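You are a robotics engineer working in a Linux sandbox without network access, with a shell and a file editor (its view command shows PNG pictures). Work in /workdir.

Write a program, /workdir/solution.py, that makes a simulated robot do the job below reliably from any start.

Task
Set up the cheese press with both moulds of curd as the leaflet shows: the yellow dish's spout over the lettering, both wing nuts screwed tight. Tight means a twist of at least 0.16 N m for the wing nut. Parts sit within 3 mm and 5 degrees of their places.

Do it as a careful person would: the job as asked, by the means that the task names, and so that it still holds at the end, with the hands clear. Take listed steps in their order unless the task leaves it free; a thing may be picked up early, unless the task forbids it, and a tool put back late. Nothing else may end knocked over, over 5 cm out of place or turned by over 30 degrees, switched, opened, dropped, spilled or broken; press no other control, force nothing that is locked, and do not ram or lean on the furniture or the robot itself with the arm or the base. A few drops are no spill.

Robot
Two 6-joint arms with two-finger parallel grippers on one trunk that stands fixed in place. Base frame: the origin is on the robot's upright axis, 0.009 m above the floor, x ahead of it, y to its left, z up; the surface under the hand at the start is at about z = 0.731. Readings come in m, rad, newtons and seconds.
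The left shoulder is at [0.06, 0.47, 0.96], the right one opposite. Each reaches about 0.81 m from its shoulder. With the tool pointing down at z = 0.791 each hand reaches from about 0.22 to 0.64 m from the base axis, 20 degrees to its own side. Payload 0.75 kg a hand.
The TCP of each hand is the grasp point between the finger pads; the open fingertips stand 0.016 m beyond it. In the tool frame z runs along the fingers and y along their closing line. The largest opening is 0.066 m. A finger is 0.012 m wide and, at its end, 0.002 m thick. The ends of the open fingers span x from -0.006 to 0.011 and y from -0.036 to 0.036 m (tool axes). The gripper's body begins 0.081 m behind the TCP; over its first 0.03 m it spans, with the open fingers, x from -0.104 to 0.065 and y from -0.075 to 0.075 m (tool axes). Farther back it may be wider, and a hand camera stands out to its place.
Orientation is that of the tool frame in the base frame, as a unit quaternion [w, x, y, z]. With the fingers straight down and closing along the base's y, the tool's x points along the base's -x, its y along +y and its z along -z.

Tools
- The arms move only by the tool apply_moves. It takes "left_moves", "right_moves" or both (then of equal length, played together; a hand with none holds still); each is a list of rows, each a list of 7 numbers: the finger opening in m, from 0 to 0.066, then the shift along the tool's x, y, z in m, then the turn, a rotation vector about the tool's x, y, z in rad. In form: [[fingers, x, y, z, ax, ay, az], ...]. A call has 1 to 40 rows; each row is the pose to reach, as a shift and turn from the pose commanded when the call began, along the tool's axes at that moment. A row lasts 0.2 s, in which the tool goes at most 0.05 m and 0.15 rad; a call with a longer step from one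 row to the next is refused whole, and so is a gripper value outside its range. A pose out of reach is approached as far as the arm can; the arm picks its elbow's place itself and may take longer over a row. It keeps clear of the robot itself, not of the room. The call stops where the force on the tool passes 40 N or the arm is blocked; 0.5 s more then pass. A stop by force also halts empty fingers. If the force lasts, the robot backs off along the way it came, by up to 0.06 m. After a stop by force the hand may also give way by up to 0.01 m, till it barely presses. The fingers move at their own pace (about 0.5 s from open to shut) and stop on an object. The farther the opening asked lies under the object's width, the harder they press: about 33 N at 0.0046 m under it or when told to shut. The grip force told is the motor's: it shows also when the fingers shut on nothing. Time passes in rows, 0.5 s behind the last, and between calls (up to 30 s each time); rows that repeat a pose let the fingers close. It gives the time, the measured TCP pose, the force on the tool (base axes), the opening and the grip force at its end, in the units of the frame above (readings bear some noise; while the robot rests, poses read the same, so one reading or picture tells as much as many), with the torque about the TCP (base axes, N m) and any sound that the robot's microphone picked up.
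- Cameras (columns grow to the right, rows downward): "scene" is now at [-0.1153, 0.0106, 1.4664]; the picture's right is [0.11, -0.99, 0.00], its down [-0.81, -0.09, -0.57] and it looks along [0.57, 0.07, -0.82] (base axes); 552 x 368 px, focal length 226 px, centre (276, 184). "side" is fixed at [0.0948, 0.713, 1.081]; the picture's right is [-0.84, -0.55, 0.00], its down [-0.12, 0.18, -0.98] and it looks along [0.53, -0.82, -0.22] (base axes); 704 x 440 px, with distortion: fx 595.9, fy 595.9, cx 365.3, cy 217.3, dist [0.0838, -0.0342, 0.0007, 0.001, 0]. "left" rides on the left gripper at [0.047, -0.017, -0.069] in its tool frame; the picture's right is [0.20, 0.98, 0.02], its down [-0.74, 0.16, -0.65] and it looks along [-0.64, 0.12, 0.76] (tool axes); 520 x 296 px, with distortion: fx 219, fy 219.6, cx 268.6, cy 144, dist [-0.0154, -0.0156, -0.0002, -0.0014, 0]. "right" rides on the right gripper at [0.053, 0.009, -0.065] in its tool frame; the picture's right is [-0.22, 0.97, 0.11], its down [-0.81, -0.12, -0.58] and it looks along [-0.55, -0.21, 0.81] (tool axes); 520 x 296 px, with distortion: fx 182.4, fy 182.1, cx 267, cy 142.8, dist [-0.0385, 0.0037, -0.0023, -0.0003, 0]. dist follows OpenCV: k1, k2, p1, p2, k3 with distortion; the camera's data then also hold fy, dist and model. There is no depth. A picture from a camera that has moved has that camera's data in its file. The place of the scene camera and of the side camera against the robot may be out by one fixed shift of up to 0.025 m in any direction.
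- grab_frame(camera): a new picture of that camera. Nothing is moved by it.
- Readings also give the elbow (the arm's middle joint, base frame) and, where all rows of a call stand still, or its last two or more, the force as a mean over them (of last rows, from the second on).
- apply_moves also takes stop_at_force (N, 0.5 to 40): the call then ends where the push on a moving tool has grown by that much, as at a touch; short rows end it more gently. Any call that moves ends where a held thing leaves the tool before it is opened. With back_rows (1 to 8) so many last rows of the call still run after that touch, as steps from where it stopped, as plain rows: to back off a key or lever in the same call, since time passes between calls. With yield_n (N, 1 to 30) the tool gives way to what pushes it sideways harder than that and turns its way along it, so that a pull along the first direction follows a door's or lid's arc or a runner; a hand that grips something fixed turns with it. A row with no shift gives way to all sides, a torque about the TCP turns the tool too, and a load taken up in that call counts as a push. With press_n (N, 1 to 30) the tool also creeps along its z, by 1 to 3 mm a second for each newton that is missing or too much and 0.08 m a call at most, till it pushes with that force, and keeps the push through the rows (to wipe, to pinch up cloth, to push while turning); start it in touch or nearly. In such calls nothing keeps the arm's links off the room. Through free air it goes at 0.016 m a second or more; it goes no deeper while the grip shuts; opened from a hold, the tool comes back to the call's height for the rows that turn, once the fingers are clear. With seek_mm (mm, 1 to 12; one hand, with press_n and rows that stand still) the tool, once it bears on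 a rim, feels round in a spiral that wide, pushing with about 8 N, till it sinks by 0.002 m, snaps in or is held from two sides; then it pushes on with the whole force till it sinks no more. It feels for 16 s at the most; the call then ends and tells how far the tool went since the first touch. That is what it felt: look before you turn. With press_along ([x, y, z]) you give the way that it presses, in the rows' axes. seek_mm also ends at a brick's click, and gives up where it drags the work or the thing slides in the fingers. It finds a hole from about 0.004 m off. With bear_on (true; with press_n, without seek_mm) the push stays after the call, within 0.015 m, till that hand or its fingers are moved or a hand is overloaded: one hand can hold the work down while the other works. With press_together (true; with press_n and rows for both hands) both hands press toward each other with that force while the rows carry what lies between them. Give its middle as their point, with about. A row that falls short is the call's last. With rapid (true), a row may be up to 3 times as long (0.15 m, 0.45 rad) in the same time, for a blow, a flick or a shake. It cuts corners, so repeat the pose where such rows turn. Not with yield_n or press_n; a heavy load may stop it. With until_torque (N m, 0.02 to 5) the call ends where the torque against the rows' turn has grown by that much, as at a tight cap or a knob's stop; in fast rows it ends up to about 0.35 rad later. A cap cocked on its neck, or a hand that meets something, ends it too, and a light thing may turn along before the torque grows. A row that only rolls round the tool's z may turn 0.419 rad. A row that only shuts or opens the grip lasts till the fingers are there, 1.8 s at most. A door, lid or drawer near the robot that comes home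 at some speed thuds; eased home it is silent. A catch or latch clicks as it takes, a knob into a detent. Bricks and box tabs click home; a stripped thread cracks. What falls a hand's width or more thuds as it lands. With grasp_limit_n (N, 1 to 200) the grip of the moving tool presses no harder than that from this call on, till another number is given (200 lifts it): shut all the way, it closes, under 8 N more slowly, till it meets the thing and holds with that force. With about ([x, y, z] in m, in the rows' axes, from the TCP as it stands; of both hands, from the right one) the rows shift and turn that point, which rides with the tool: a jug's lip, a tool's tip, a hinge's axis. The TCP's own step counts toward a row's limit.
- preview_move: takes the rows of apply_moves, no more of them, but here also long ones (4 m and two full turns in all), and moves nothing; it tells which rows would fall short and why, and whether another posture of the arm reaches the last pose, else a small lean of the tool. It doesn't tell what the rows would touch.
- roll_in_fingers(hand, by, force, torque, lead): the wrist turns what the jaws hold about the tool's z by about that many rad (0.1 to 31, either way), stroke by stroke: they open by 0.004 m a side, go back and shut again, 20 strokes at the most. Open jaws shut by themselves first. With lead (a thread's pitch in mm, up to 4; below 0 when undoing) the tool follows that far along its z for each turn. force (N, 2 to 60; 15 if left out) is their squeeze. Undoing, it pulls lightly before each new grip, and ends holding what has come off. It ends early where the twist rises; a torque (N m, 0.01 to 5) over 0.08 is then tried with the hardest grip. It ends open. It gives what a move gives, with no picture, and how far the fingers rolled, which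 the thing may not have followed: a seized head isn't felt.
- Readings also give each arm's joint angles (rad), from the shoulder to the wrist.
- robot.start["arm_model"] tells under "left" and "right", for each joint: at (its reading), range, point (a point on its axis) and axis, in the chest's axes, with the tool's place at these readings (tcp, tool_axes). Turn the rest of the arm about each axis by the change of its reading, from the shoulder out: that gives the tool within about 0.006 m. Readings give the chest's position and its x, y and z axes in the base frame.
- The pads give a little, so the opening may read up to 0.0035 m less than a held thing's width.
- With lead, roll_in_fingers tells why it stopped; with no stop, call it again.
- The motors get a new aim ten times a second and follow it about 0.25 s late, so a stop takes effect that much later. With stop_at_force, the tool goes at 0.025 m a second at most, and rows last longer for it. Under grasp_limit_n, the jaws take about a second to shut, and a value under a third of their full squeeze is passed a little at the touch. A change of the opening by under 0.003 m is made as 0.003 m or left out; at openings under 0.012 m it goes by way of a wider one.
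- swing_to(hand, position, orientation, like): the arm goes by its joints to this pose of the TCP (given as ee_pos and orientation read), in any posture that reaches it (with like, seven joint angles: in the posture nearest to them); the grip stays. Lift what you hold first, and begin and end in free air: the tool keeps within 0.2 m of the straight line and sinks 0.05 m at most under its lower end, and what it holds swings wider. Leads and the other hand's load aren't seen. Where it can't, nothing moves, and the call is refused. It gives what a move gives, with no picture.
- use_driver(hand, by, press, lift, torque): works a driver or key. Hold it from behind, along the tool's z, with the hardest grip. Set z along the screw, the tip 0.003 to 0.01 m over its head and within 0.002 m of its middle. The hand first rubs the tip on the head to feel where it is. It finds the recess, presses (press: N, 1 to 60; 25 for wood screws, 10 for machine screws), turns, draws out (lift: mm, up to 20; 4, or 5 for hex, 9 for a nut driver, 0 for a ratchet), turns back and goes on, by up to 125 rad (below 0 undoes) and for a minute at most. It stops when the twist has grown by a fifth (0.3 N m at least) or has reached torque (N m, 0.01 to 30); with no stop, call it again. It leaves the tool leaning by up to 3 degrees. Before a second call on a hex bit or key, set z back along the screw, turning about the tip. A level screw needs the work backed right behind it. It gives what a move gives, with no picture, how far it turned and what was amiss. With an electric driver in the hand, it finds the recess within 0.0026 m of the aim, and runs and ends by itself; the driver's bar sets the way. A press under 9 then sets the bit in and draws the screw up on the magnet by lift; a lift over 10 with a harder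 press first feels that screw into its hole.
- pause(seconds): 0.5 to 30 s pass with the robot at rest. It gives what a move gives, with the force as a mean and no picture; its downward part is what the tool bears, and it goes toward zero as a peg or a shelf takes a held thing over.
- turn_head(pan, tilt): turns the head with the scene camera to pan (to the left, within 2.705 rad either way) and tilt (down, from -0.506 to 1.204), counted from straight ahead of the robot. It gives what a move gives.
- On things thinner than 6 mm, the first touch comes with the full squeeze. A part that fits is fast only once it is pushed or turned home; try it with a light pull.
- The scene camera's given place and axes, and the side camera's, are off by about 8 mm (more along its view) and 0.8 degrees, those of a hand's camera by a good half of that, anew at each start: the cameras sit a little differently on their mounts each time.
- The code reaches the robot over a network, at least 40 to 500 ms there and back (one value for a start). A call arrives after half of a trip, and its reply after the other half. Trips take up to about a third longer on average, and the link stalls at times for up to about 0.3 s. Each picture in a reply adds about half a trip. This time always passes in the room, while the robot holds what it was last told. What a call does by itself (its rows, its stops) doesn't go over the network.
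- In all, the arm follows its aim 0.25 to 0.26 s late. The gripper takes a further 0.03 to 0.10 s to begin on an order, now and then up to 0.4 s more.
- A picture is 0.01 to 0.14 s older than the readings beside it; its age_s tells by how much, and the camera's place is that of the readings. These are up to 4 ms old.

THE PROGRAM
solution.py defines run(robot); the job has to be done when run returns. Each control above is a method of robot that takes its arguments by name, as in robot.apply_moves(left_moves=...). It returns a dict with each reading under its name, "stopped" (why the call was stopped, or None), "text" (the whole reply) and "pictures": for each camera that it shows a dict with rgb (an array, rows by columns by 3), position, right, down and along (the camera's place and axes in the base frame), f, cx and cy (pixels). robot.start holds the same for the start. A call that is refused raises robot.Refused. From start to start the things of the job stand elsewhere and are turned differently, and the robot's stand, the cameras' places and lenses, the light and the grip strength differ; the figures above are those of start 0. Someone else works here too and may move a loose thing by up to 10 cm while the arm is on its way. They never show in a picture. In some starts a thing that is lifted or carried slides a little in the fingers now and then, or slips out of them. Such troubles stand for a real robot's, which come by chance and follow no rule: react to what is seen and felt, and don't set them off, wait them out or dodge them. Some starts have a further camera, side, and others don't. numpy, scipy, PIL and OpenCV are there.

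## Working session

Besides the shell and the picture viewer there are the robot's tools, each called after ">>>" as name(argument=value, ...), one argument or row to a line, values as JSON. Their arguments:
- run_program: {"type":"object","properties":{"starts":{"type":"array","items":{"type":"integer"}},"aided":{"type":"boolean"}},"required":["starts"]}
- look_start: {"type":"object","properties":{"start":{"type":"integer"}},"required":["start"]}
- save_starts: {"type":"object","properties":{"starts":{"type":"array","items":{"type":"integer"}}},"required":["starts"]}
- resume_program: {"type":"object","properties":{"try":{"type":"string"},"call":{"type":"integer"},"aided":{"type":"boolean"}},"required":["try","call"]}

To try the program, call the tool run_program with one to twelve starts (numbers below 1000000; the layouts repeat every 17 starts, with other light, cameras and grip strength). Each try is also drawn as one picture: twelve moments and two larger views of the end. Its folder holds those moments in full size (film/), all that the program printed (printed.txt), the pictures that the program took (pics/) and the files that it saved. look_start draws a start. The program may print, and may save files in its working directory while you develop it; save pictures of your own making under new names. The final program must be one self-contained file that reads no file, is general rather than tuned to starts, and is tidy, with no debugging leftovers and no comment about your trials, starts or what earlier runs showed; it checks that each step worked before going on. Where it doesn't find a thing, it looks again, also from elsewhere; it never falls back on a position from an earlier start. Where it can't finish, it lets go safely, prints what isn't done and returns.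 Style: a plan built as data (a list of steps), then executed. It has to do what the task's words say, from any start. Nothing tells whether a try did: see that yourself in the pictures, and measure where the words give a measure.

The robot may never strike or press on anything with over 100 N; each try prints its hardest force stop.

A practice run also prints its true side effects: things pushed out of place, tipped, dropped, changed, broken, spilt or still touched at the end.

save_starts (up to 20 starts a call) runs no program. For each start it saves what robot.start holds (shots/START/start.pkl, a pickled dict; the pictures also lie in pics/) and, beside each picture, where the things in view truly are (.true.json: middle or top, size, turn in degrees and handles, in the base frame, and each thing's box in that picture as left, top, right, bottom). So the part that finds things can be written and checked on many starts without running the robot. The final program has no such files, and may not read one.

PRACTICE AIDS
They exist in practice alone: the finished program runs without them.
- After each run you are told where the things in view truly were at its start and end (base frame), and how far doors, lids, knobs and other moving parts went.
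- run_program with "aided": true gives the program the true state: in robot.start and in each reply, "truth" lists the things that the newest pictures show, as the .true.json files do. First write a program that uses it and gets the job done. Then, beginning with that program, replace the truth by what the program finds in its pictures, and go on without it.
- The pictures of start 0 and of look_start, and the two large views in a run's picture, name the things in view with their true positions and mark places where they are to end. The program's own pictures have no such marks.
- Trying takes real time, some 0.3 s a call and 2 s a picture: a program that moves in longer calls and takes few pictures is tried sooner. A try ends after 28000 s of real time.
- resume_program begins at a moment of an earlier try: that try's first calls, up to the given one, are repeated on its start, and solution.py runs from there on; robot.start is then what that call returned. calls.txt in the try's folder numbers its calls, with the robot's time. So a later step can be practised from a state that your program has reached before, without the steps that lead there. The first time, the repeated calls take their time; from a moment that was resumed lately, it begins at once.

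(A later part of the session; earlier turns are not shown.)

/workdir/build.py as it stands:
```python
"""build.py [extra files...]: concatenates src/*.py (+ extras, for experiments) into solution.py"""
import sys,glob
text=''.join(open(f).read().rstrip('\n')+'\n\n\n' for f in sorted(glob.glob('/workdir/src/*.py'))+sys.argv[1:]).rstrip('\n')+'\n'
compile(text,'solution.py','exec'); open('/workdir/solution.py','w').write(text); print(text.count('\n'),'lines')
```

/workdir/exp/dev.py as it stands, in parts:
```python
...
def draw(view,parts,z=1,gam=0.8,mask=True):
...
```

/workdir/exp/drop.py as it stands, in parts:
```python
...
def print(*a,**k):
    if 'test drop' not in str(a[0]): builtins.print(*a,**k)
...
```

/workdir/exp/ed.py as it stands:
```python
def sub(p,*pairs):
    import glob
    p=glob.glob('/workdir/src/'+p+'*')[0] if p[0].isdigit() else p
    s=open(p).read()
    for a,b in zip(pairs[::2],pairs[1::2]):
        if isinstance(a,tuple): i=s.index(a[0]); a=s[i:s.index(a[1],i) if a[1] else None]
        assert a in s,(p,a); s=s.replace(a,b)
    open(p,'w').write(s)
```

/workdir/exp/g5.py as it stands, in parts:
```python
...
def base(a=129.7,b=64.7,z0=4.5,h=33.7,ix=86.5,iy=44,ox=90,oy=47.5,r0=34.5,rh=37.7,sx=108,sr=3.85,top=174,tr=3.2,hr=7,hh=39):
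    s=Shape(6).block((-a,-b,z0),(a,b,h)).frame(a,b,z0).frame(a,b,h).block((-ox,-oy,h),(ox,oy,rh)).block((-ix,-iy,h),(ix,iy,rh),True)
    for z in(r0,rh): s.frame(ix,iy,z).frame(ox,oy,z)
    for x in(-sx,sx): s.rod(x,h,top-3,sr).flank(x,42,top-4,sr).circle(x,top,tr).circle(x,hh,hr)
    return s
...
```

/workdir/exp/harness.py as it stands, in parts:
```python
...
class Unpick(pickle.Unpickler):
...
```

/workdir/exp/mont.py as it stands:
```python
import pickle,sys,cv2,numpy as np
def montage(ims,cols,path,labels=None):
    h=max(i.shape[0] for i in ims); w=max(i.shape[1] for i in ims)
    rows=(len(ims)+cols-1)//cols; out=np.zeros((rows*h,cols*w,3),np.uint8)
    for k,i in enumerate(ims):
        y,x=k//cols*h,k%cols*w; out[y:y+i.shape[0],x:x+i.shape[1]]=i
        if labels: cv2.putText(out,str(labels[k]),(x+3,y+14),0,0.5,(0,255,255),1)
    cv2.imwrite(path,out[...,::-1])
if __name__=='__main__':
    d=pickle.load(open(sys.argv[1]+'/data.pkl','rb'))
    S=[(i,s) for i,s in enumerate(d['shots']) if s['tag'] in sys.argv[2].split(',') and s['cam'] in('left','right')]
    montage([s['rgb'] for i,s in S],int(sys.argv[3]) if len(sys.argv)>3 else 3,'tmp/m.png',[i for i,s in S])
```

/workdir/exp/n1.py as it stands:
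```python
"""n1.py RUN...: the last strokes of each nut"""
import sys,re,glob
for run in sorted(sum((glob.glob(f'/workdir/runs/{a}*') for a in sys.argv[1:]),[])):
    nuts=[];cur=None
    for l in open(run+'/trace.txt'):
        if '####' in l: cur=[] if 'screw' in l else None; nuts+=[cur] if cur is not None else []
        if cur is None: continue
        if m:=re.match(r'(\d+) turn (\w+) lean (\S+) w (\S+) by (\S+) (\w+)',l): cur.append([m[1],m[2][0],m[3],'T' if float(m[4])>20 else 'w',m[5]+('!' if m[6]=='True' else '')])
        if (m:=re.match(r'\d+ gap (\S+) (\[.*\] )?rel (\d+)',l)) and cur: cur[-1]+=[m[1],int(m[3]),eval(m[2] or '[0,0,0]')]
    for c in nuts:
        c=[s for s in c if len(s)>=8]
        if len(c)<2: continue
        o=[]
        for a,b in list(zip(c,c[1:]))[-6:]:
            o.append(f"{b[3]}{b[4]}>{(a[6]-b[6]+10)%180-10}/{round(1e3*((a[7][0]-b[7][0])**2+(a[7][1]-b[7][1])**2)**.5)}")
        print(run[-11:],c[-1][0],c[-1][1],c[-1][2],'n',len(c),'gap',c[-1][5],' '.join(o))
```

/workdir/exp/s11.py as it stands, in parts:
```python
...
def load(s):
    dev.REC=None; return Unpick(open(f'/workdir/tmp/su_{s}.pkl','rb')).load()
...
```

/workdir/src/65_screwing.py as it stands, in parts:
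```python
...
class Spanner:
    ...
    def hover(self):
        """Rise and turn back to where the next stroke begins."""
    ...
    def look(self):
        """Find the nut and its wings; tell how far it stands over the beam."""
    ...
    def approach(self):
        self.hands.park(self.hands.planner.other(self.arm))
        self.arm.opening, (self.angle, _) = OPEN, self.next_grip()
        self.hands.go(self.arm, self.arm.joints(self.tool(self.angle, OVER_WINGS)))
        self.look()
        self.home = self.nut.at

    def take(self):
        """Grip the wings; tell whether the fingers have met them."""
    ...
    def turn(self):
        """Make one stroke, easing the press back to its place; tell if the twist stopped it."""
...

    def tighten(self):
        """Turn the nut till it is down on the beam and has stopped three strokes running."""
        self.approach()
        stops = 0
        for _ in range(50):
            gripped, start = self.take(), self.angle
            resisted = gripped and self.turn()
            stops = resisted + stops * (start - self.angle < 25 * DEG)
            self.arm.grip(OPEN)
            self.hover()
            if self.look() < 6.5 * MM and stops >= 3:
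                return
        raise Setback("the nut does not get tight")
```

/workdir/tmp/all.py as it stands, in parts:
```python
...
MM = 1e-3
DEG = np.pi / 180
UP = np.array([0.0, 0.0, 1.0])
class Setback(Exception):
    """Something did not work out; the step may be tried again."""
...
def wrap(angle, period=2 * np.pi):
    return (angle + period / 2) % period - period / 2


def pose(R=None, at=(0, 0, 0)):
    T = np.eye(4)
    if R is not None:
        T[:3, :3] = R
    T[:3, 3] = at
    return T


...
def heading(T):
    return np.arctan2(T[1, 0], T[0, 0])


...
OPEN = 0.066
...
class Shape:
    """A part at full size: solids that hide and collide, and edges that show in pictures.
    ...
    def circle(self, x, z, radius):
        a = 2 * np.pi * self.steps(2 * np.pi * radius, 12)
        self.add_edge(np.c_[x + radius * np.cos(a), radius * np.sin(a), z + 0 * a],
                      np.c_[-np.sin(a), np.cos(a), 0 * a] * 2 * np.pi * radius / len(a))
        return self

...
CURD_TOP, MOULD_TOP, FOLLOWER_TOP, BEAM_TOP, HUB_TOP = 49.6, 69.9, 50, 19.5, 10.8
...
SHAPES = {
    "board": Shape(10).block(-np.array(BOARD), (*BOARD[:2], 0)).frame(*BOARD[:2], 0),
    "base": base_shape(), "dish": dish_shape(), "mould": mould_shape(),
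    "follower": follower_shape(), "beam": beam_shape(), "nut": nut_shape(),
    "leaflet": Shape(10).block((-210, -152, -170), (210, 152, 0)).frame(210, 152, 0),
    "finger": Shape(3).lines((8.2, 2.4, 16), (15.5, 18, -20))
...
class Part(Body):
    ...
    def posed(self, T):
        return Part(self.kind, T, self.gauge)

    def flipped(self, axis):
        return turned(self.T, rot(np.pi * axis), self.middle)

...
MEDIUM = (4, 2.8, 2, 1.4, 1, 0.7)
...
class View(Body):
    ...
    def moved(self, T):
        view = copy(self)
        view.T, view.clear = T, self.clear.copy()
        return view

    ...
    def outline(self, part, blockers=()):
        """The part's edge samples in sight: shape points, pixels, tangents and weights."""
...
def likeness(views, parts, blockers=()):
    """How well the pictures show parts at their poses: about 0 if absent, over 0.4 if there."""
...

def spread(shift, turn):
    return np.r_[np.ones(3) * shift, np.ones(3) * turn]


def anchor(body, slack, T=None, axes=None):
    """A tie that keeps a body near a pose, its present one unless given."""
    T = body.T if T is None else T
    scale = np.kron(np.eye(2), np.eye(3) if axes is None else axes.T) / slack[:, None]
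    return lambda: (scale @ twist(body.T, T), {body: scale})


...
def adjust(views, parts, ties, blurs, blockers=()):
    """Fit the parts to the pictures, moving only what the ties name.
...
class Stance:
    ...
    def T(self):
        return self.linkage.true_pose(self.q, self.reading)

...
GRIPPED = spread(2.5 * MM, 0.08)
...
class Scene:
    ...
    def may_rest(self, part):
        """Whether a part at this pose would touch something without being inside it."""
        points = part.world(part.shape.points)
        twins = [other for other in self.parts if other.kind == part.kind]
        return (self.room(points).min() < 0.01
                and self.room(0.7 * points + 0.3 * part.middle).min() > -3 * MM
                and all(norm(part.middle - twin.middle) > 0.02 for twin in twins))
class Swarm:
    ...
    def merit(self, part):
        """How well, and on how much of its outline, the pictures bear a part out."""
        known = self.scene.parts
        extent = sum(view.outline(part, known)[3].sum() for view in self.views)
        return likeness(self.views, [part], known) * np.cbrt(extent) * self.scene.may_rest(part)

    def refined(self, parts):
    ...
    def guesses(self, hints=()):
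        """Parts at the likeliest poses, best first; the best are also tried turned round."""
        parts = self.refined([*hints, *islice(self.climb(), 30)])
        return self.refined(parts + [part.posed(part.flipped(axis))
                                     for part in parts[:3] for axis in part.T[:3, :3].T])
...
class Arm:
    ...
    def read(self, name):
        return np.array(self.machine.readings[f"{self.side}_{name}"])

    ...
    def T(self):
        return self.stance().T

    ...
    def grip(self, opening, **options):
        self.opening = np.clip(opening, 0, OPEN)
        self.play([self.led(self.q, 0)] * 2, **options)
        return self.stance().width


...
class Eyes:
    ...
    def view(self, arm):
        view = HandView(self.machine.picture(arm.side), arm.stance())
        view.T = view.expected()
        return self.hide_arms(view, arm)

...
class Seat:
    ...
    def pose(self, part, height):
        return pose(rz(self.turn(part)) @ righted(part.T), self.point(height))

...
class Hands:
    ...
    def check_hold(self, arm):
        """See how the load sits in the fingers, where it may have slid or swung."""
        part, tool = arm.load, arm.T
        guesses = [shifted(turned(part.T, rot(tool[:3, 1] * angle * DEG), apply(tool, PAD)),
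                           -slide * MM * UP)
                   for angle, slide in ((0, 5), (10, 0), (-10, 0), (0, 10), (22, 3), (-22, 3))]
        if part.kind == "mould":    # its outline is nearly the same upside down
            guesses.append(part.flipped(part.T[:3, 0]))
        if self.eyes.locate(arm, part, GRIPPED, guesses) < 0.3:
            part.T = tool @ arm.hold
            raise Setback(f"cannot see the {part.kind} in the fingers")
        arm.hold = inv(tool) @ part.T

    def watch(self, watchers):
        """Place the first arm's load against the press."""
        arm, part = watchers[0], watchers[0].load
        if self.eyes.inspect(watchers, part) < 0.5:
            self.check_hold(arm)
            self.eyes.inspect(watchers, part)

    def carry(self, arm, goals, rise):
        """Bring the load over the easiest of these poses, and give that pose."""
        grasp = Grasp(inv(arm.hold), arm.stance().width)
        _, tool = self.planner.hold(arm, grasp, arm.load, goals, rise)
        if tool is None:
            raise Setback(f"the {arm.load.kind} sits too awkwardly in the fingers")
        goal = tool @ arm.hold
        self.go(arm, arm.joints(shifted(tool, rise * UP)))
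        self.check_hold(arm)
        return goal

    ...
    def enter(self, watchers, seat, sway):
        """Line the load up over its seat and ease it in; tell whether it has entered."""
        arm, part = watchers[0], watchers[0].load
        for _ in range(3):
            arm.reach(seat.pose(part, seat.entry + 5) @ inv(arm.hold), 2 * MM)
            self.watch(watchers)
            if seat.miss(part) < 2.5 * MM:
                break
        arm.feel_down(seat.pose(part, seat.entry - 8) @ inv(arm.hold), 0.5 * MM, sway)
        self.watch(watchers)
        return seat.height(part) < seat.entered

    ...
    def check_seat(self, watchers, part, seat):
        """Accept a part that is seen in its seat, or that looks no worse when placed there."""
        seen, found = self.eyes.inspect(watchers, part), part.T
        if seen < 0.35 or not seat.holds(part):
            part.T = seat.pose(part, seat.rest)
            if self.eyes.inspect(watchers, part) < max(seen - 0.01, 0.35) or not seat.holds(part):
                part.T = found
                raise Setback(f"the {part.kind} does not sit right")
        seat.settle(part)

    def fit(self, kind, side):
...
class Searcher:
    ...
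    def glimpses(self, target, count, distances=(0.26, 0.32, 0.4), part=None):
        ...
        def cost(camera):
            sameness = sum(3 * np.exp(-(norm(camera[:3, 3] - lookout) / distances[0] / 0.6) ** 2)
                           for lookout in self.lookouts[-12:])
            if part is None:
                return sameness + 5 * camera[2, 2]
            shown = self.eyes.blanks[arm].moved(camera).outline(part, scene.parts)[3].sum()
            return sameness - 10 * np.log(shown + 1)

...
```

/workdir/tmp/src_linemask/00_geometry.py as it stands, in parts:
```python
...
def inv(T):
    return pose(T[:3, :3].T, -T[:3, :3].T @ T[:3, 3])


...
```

```bash
cd /workdir/exp && ls -la ../tmp/moulds*.pkl && cat > m2.py <<'E'
from dev import *
import dev
D=sum((Unpick(open(f'/workdir/tmp/moulds{k}.pkl','rb')).load() for k in 'ab'),[])
SHAPES['curd']=Shape(3).circle(0,CURD_TOP,26.6)
res={0:[],1:[]}; ims=[]
for run,n,v,p,others,tt,r,held in D:
    if 30<tt<150: continue
    v.image=v.image.astype(np.float32)
    if p.T[2,2]<0:
        p.T=p.flipped(p.T[:3,0]); adjust([v],[p],[anchor(p,GRIPPED)],MEDIUM,others)
    c=Part('curd',p.T,p.gauge); w=v.outline(c,[p])[3].sum(); l0=likeness([v],[c],[p])
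    l1=max(likeness([v],[c.posed(c.T@pose(None,UP*z*MM))],[p]) for z in np.arange(-4,4.1,.5))
    res[int(tt>90)].append((round(l1,2),round(l0,2),int(w),round(likeness([v],[p],others),2),run[-2:],n))
    if tt>90 and len(ims)<8: ims.append(draw(v,[p],mask=False))
for k in res: print(k,len(res[k]),sorted(res[k])[:16] if k==0 else sorted(res[k])[::-1][:30])
cv2.imwrite('/workdir/tmp/m.png',np.vstack([np.hstack(ims[i:i+3]) for i in (0,3)])[...,::-1])
E
python m2.py
```

```text
-rw-r--r-- 1 agent agent 64830827 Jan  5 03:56 ../tmp/mouldsa.pkl
-rw-r--r-- 1 agent agent 95084747 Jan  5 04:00 ../tmp/mouldsb.pkl
0 120 [(0.0, -0.07, 21, 0.11, '48', 239), (0.0, 0.0, 0, 0.47, '55', 145), (0.0, 0.0, 0, 0.6, '49', 237), (0.0, 0.0, 0, 0.61, '55', 138), (0.0, 0.0, 0, 0.65, '53', 125), (0.0, 0.0, 0, 0.66, '55', 141), (0.0, 0.0, 0, 0.69, '52', 207), (0.0, 0.0, 0, 0.7, '53', 117), (0.0, 0.0, 0, 0.71, '48', 129), (0.0, 0.0, 0, 0.72, '54', 399), (0.0, 0.0, 0, 0.72, '55', 185), (0.0, 0.0, 0, 0.74, '53', 123), (0.0, 0.0, 0, 0.76, '48', 125), (0.0, 0.0, 0, 0.76, '48', 201), (0.0, 0.0, 0, 0.78, '53', 194), (0.0, 0.0, 0, 0.79, '48', 121)]
1 15 [(0.28, -0.02, 22, 0.6, '54', 363), (0.22, 0.18, 61, 0.42, '52', 412), (0.16, 0.11, 60, 0.39, '52', 416), (0.02, 0.0, 26, 0.5, '54', 353), (0.01, -0.04, 24, 0.45, '54', 357), (0.0, 0.0, 0, 0.79, '49', 200), (0.0, 0.0, 0, 0.75, '54', 332), (0.0, 0.0, 0, 0.74, '54', 383), (0.0, 0.0, 0, 0.74, '52', 388), (0.0, 0.0, 0, 0.72, '46', 188), (0.0, 0.0, 0, 0.71, '54', 223), (0.0, 0.0, 0, 0.67, '56', 295), (0.0, 0.0, 0, 0.64, '56', 300), (0.0, 0.0, 0, 0.59, '54', 379), (0.0, 0.0, 0, 0.56, '54', 376)]
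```

View /workdir/tmp/m.png

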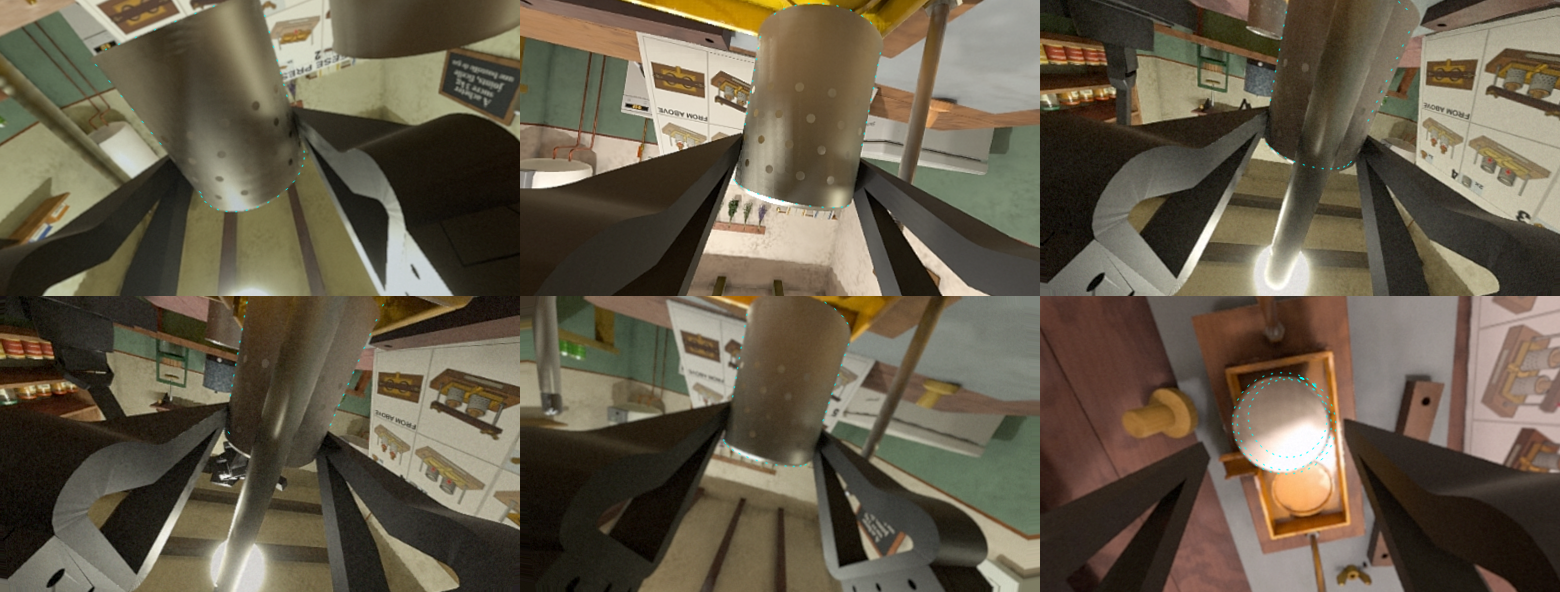

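```bash
cd /workdir/exp && sed -i 's/^    res\[int(tt>90)\].append/    if w>12: res[int(tt>90)].append/; /^cv2.imwrite/d' m2.py && python m2.py
```

```text
0 101 [(0.0, -0.07, 21, 0.11, '48', 239), (0.5, 0.5, 27, 0.59, '49', 264), (0.51, 0.48, 33, 0.75, '53', 131), (0.51, 0.51, 21, 0.7, '54', 267), (0.51, 0.51, 28, 0.7, '49', 256), (0.52, 0.52, 20, 0.68, '55', 122), (0.52, 0.52, 31, 0.68, '49', 258), (0.52, 0.52, 40, 0.7, '52', 165), (0.53, 0.47, 33, 0.63, '56', 323), (0.53, 0.5, 37, 0.64, '48', 109), (0.53, 0.51, 23, 0.7, '55', 204), (0.53, 0.51, 26, 0.61, '54', 245), (0.56, 0.52, 25, 0.64, '55', 208), (0.56, 0.55, 18, 0.7, '55', 118), (0.56, 0.56, 22, 0.64, '56', 364), (0.58, 0.58, 25, 0.78, '56', 355)]
1 5 [(0.28, -0.02, 22, 0.6, '54', 363), (0.22, 0.18, 61, 0.42, '52', 412), (0.16, 0.11, 60, 0.39, '52', 416), (0.02, 0.0, 26, 0.5, '54', 353), (0.01, -0.04, 24, 0.45, '54', 357)]
```

```bash
cd /workdir/exp && grep -c "check_curd\|stops.clear" ../src/6*.py; python - <<'E'
from ed import sub
sub('60','''        if part.kind == "mould":    # its outline is nearly the same upside down
            guesses.append(part.flipped(part.T[:3, 0]))
''','',
('''    def carry(self, arm, goals, rise):
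''','''    def check_curd(self, watchers, part):
        """Notice a mould that was found again upside down, which its outline hardly shows."""
        if part.kind == "mould" and part.kind in self.scene.last_seen:
            views, curd = [self.eyes.view(arm) for arm in watchers], Part("curd", part.T, part.gauge)
            if extent(views, curd, [part]) > 20 and likeness(views, [curd], [part]) < 0.22:
                part.T = part.flipped(part.T[:3, 0])
                watchers[0].hold = inv(watchers[0].T) @ part.T
                raise Setback("the mould is upside down")

    def carry(self, arm, goals, rise):
'''),
('''            self.watch(watchers)
            if self.enter(watchers, seat, sway):
''','''            self.watch(watchers)
            self.check_curd(watchers, part)
            if self.enter(watchers, seat, sway):
'''),
('''                raise Setback(f"the {part.kind} does not sit right")
''','''                raise Setback(f"the {part.kind} does not sit right")
        self.check_curd(watchers, part)
'''))
sub('10','''    "leaflet": Shape(10)''','''    "curd": Shape(3).circle(0, CURD_TOP, 26.6),
    "leaflet": Shape(10)''')
sub('20','''def spread(shift, turn):
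''','''def extent(views, part, blockers):
    """How much of a part's outline is in sight."""
    return sum(view.outline(part, blockers)[3].sum() for view in views)


def spread(shift, turn):
''')
sub('35','''        extent = sum(view.outline(part, known)[3].sum() for view in self.views)
        return likeness(self.views, [part], known) * np.cbrt(extent) * self.scene.may_rest(part)
''','''        return (likeness(self.views, [part], known) * np.cbrt(extent(self.views, part, known))
                * self.scene.may_rest(part))
''')
sub('62','''            shown = self.eyes.blanks[arm].moved(camera).outline(part, scene.parts)[3].sum()
''','''            shown = extent([self.eyes.blanks[arm].moved(camera)], part, scene.parts)
''')
s=open('../src/65_screwing.py').read()
i=s.index('    def tighten(self):')
s=s[:i]+'''    def wings(self):
        return heading(self.nut.T) - heading(self.scene.base.T)

    def tighten(self):
        """Turn the nut till it is down on the beam and has withstood three strokes running."""
        down = max(6.5 * MM, self.approach() - 3.5 * MM)
        withstood = []    # for each such stroke, whether the twist ended it
        for _ in range(50):
            gripped, start, wings = self.take(), self.angle, self.wings()
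            felt = gripped and self.turn()
            stroke = start - self.angle
            self.arm.grip(OPEN)
            self.hover()
            gap = self.look()
            lag = abs(wrap(stroke + self.wings() - wings, np.pi))
            if stroke - lag > 25 * DEG:
                withstood.clear()
            if felt or lag > 15 * DEG:
                withstood.append(felt)
            if gap < down and len(withstood) >= 3 and any(withstood):
                return
        raise Setback("the nut does not get tight")
'''
s=s.replace('''        self.look()
        self.home = self.nut.at
''','''        gap = self.look()
        self.home = self.nut.at
        return gap
''')
open('../src/65_screwing.py','w').write(s)
E
cd .. && sed 's/\[-6:\]/[:-4]/; s/^            o.append/            if abs((float(b[4].strip("!"))-(a[6]-b[6])+90)%180-90)>6 or "!" in b[4]: o.append/' exp/n1.py > tmp/n2.py && python tmp/n2.py 032 035 | awk 'NF>8' | cut -c1-150; grep -h "SETBACK" runs/03[25]*/trace.txt | grep -v "awkward\|does not go in\|no arm can turn\|no longer" | cut -c1-170 | sed 's/^[0-9]* //' | sort | uniq -c | sort -rn
```

```text
../src/60_handling.py:0
../src/62_searching.py:0
../src/65_screwing.py:0
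032_start34 583 r -45 n 33 gap 2.2 w86>45/5
032_start38 645 r 0 n 18 gap 3.8 T14>2/2
035_start48 610 r -25 n 27 gap 5.6 w90>14/1
035_start51 615 r -40 n 15 gap 1.7 T40>6/5 T3!>2/1 T3!>1/3 T28>-3/4 T24>2/2 T4!>-1/1
035_start53 584 r -20 n 25 gap 6.4 w24!>23/0
035_start57 689 l -45 n 45 gap 3.0 w94>44/17 w41>0/5 w3!>1/0 w41>0/3 w41>-1/4 w39>1/5 w5!>-1/1 w39>0/9 w10!>0/1 w15!>0/1 w33>0/4 w7!>0/1 w31>0/2 w4!>0
     10 SETBACK Setback('cannot find a dish') ['fit:1802']
      6 SETBACK Setback("out of the right arm's reach") ['fit:1997', 'insert:1962', 'glide:1321', 'joints:1284']
      4 SETBACK Setback('the follower does not sit right') ['fit:1997', 'insert:1974', 'check_seat:1983']
      3 SETBACK Stopped('the right arm was stopped: stopped in row 7 (right hand): the held thing left the tool; the commanded pose is now the measured one') ['fit:1995', 'pi
      2 SETBACK Setback('the mould does not sit right') ['fit:1997', 'insert:1974', 'check_seat:1983']
      2 SETBACK Setback('lost sight of the nut') ['tighten:2289', 'tlook:2467', 'look:2240']
      1 SETBACK Stopped('the right arm was stopped: stopped in row 6 (right hand): the held thing left the tool; the commanded pose is now the measured one') ['fit:1809', 'ins
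      1 SETBACK Stopped('the right arm was stopped: stopped in row 5 (right hand): the held thing left the tool; the commanded pose is now the measured one') ['fit:1995', 'pi
      1 SETBACK Stopped('the right arm was stopped: stopped in row 5 (right hand): the held thing left the tool; the commanded pose is now the measured one') ['fit:1809', 'in
      1 SETBACK Stopped('the right arm was stopped: stopped in row 3 (right hand): the held thing left the tool; the commanded pose is now the measured one') ['fit:1809', 'in
      1 SETBACK Stopped('the right arm was stopped: stopped in row 2 (right hand): the held thing left the tool; the commanded pose is now the measured one') ['tighten:2056',
      1 SETBACK Stopped('the left arm was stopped: stopped in row 4 (left hand): the held thing left the tool; the commanded pose is now the measured one') ['fit:1813', 'set_d
      1 SETBACK Setback('the dish does not sit right') ['fit:1997', 'insert:1974', 'check_seat:1983']
      1 SETBACK Setback("out of the right arm's reach") ['fit:1809', 'insert:1778', 'enter:1763', 'reach:1182', 'glide:1168', 'joints:1131']
      1 SETBACK Setback("out of the left arm's reach") ['tighten:2288', 'hover:2227', 'joints:1284']
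      1 SETBACK Setback("out of the left arm's reach") ['fit:2001', 'set_down:1944', 'feel_down:1349', 'joints:1284']
      1 SETBACK Setback("out of the left arm's reach") ['fit:1997', 'insert:1962', 'glide:1321', 'joints:1284']Traceback (most recent call last):
  File "<stdin>", line 2, in <module>
  File "/workdir/exp/ed.py", line 6, in sub
    if isinstance(a,tuple): i=s.index(a[0]); a=s[i:s.index(a[1],i) if a[1] else None]
                                                   ~~~~~~~^^^^^^^^
ValueError: substring not found
```

```bash
cd /workdir/exp && cat ed.py && grep -c "check_curd\|withstood\|nearly the same" ../src/6*.py; python - <<'E'
from ed import sub
sub('60','''        if part.kind == "mould":    # its outline is nearly the same upside down
            guesses.append(part.flipped(part.T[:3, 0]))
''','',
'''    def carry(self, arm, goals, rise):
''','''    def check_curd(self, watchers, part):
        """Notice a mould that was found again upside down, which its outline hardly shows."""
        if part.kind == "mould" and part.kind in self.scene.last_seen:
            views, curd = [self.eyes.view(arm) for arm in watchers], Part("curd", part.T, part.gauge)
            if extent(views, curd, [part]) > 20 and likeness(views, [curd], [part]) < 0.22:
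                part.T = part.flipped(part.T[:3, 0])
                watchers[0].hold = inv(watchers[0].T) @ part.T
                raise Setback("the mould is upside down")

    def carry(self, arm, goals, rise):
''',
'''            self.watch(watchers)
            if self.enter(watchers, seat, sway):
''','''            self.watch(watchers)
            self.check_curd(watchers, part)
            if self.enter(watchers, seat, sway):
''',
'''                raise Setback(f"the {part.kind} does not sit right")
''','''                raise Setback(f"the {part.kind} does not sit right")
        self.check_curd(watchers, part)
''')
sub('10','''    "leaflet": Shape(10)''','''    "curd": Shape(3).circle(0, CURD_TOP, 26.6),
    "leaflet": Shape(10)''')
sub('20','''def spread(shift, turn):
''','''def extent(views, part, blockers):
    """How much of a part's outline is in sight."""
    return sum(view.outline(part, blockers)[3].sum() for view in views)


def spread(shift, turn):
''')
sub('35','''        extent = sum(view.outline(part, known)[3].sum() for view in self.views)
        return likeness(self.views, [part], known) * np.cbrt(extent) * self.scene.may_rest(part)
''','''        return (likeness(self.views, [part], known) * np.cbrt(extent(self.views, part, known))
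                * self.scene.may_rest(part))
''')
sub('62','''            shown = self.eyes.blanks[arm].moved(camera).outline(part, scene.parts)[3].sum()
''','''            shown = extent([self.eyes.blanks[arm].moved(camera)], part, scene.parts)
''')
s=open('../src/65_screwing.py').read()
i=s.index('    def tighten(self):')
s=s[:i]+'''    def wings(self):
        return heading(self.nut.T) - heading(self.scene.base.T)

    def tighten(self):
        """Turn the nut till it is down on the beam and has withstood three strokes running."""
        down = max(6.5 * MM, self.approach() - 3.5 * MM)
        withstood = []    # for each such stroke, whether the twist ended it
        for _ in range(50):
            gripped, start, wings = self.take(), self.angle, self.wings()
            felt = gripped and self.turn()
            stroke = start - self.angle
            self.arm.grip(OPEN)
            self.hover()
            gap = self.look()
            lag = abs(wrap(stroke + self.wings() - wings, np.pi))
            if stroke - lag > 25 * DEG:
                withstood.clear()
            if felt or lag > 15 * DEG:
                withstood.append(felt)
            if gap < down and len(withstood) >= 3 and any(withstood):
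                return
        raise Setback("the nut does not get tight")
'''
s=s.replace('''        self.look()
        self.home = self.nut.at
''','''        gap = self.look()
        self.home = self.nut.at
        return gap
''')
open('../src/65_screwing.py','w').write(s)
E
cd .. && python build.py exp/harness.py exp/full.py; grep -B7 "out of the left arm's reach\") \['fit:1997'" runs/035_start47/trace.txt | cut -c1-170;  grep -B7 "out of the left" runs/034_start42/trace.txt | cut -c1-170; grep -B8 "out of the right" runs/032_start32/trace.txt | cut -c1-170; grep -B14 -A12 "dish does not sit" runs/035_start50/trace.txt | cut -c1-170
```

```text
def sub(p,*pairs):
    import glob
    p=glob.glob('/workdir/src/'+p+'*')[0] if p[0].isdigit() else p
    s=open(p).read()
    for a,b in zip(pairs[::2],pairs[1::2]):
        if isinstance(a,tuple): i=s.index(a[0]); a=s[i:s.index(a[1],i) if a[1] else None]
        assert a in s,(p,a); s=s.replace(a,b)
    open(p,'w').write(s)
../src/60_handling.py:1
../src/62_searching.py:0
../src/65_screwing.py:0
2526 lines
209 inspect mould 0.77 [41.9 -0.2 40.3] -19.5 err [-0.   2.7 -0.2] tilt 0.4/0 | base err [-0.3  3.  -0.7]
209 ####  put a follower on the left curd clock 475.4 cpu 120 real 811
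210 == transfer follower left pad [ 0.   0.  32.7] lean 45 cant 0 cost 4.3 
214 locate follower 0.76 err [-2.6  2.1  0.9] tilt 0.2/0 w 38.0 
218 locate follower 0.79 err [-2.3  2.4  1.3] tilt 0.3/0 w 38.0 
222 locate follower 0.81 err [-2.4  2.8  0.7] tilt 0.1/0 w 24.3 ('pad', array([-0.1,  0. , 34.3]))
225 locate follower 0.54 err [-0.9  3.2  1.4] tilt 3.4/4 w 24.3 ('pad', array([-0.1, -0.2, 36.8]))
225 SETBACK Setback("out of the left arm's reach") ['fit:1997', 'insert:1962', 'glide:1321', 'joints:1284']
62 lettering 0.50
62 ####  put the dish on the base, spout over the lettering clock 71.5 cpu 51 real 192
63 == transfer dish left pad [ 29.8 -40.4  14.9] lean 38 cant 0 cost 9.9 
66 locate dish 0.84 err [-6.1  1.6  1.1] tilt 0.5/0 w 15.7 
68 locate dish 0.8 err [-6.   1.4  1.6] tilt 0.6/0 w 15.7 
72 locate dish 0.77 err [-4.8  3.7  1.9] tilt 1.2/1 w 3.5 ('pad', array([ 28.7, -40.9,  15.2]))
75 locate dish 0.8 err [-4.1  0.5  1.1] tilt 3.0/3 w 3.5 ('pad', array([ 30.7, -39.9,  14.9]))
75 SETBACK Setback("out of the left arm's reach") ['fit:1992', 'insert:1957', 'glide:1318', 'joints:1281']
227 locate beam 0.85 err [-3.8  2.   2.7] tilt 1.1/1 w 31.8 ('pad', array([ 0. ,  0.1, 16.1]))
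232 inspect beam 0.87 [  2.8   0.1 186.5] -0.2 err [-4.5  1.   0.1] tilt 1.0/0 | base err [-4.2  0.9 -1.9]
236 inspect beam 0.84 [  0.2  -0.6 177.2] -0.1 err [-3.5  0.9  0.9] tilt 0.4/1 | base err [-3.9  1.  -0.8]
239 inspect beam 0.87 [ -0.    1.4 182.6] -0.2 err [-4.3  0.5  0.3] tilt 1.8/1 | base err [-4.3  0.5 -1.7]
242 inspect beam 0.88 [  1.7   0.9 192.7] -0.4 err [-3.8  0.7 -0.5] tilt 1.4/1 | base err [-4.3  1.4 -1.6]
247 inspect beam 0.82 [  0.5  -1.2 181.2] -0.2 err [-3.7  0.5  0.3] tilt 0.9/1 | base err [-3.6  1.  -1.4]
250 inspect beam 0.84 [  0.3  -0.3 170.3] 0.2 err [-4.5 -0.   0.3] tilt 4.6/4 | base err [-4.5  0.4 -1.5]
253 inspect beam 0.86 [  2.8  -0.2 183.4] 0.2 err [-5.3  3.2 -0.1] tilt 4.6/4 | base err [-5.3  3.3 -1.8]
253 SETBACK Setback("out of the right arm's reach") ['fit:1809', 'insert:1778', 'enter:1763', 'reach:1182', 'glide:1168', 'joints:1131']
74 locate dish 0.79 err [ 4.7 -3.   0.7] tilt 0.6/0 w 3.4 ('pad', array([31.3, 40.5, 13.3]))
76 locate dish 0.81 err [ 2.4 -3.1  1.9] tilt 1.2/1 w 3.4 ('pad', array([31.3, 40.4, 12.3]))
79 == transfer dish right pad [-29.1 -39.4  14.6] lean 8 cant -0 cost 2.2 
83 locate dish 0.78 err [ 2.7 -1.9  0.1] tilt 0.2/0 w 15.7 
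85 locate dish 0.8 err [ 2.8 -1.7 -0.3] tilt 0.4/0 w 15.7 
89 locate dish 0.8 err [ 0.  -0.  -1.1] tilt 4.7/1 w 3.4 ('pad', array([-32.8, -42.4,  13.6]))
91 locate dish 0.79 err [ 6.5 -6.2 -0.6] tilt 4.1/2 w 3.4 ('pad', array([-32.1, -42.4,  12.6]))
96 inspect dish 0.76 [-0.6 -0.7 53. ] -1.4 err [ 4.8 -4.  -0.5] tilt 3.7/4 | base err [ 3.5 -4.5  0.7]
99 inspect dish 0.78 [ 1.4  0.2 42.8] -0.9 err [ 3.6 -3.7  0.9] tilt 0.8/1 | base err [ 3.7 -3.8  1.1]
102 inspect dish 0.78 [ 0.1  1.8 42.6] 0.8 err [ 4.8 -4.3 -0.5] tilt 0.7/0 | base err [ 3.4 -4.4  0.9]
105 inspect dish 0.77 [-1.   0.7 43.5] 0.3 err [ 4.7 -4.  -0.7] tilt 0.3/1 | base err [ 3.5 -4.3  0.9]
108 inspect dish 0.76 [ 2.3  0.9 36.6] 0.3 err [ 4.3 -4.  -0.5] tilt 0.7/2 | base err [ 3.7 -4.3  0.9]
112 inspect dish 0.78 [ 2.7  0.2 37.6] -0.5 err [ 3.4 -3.   0.5] tilt 1.7/2 | base err [ 3.5 -3.3  0.7]
112 inspect dish 0.78 [ 2.7  0.3 37.6] -0.5 err [ 3.4 -3.1  0.4] tilt 1.7/2 | base err [ 3.5 -3.3  0.7]
112 SETBACK Setback('the dish does not sit right') ['fit:1997', 'insert:1974', 'check_seat:1983']
112 ####  put the dish on the base, spout over the lettering clock 205.5 cpu 73 real 466
115 == transfer dish right pad [-29.1 -39.4  14.6] lean 13 cant 1 cost 2.4 
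117 locate dish 0.85 err [ 3.2 -3.9  1. ] tilt 1.4/2 w 17.4 
120 locate dish 0.82 err [ 3.7 -3.1 -0. ] tilt 1.4/2 w 17.4 
125 locate dish 0.78 err [ 3.7 -2.8  0.5] tilt 2.7/3 w 3.4 ('pad', array([-29.2, -40.8,  14.6]))
127 locate dish 0.78 err [ 3.6 -3.6  0.4] tilt 0.7/1 w 3.4 ('pad', array([-29.1, -40.8,  14.7]))
132 inspect dish 0.76 [ 0.  -1.7 50.2] 0.1 err [ 4.1 -2.8 -0. ] tilt 0.6/1 | base err [ 3.9 -4.3 -0. ]
135 inspect dish 0.79 [ 0.4 -0.3 41.4] 0.4 err [ 4.  -2.7 -0. ] tilt 0.2/1 | base err [ 3.7 -3.8  0.6]
138 inspect dish 0.78 [ 0.3  0.7 37.6] 0.1 err [ 3.8 -3.4  0.6] tilt 1.2/2 | base err [ 3.6 -4.   1. ]
141 inspect dish 0.78 [ 1.8  0.1 47.8] 0.0 err [ 3.5 -2.9  0.2] tilt 1.7/2 | base err [ 3.8 -4.   0.7]
144 inspect dish 0.79 [ 0.2  0.  43.6] 0.1 err [ 3.5 -2.8  0.3] tilt 0.2/0 | base err [ 3.9 -4.1  0.8]
147 inspect dish 0.76 [-0.5  0.5 34.7] -0.0 err [ 4.  -3.1  0.7] tilt 0.4/0 | base err [ 3.9 -3.1  0.9]
```

```bash
cd /workdir && grep -c "check_curd" solution.py && grep -c withstood solution.py
```

```text
3
5
```

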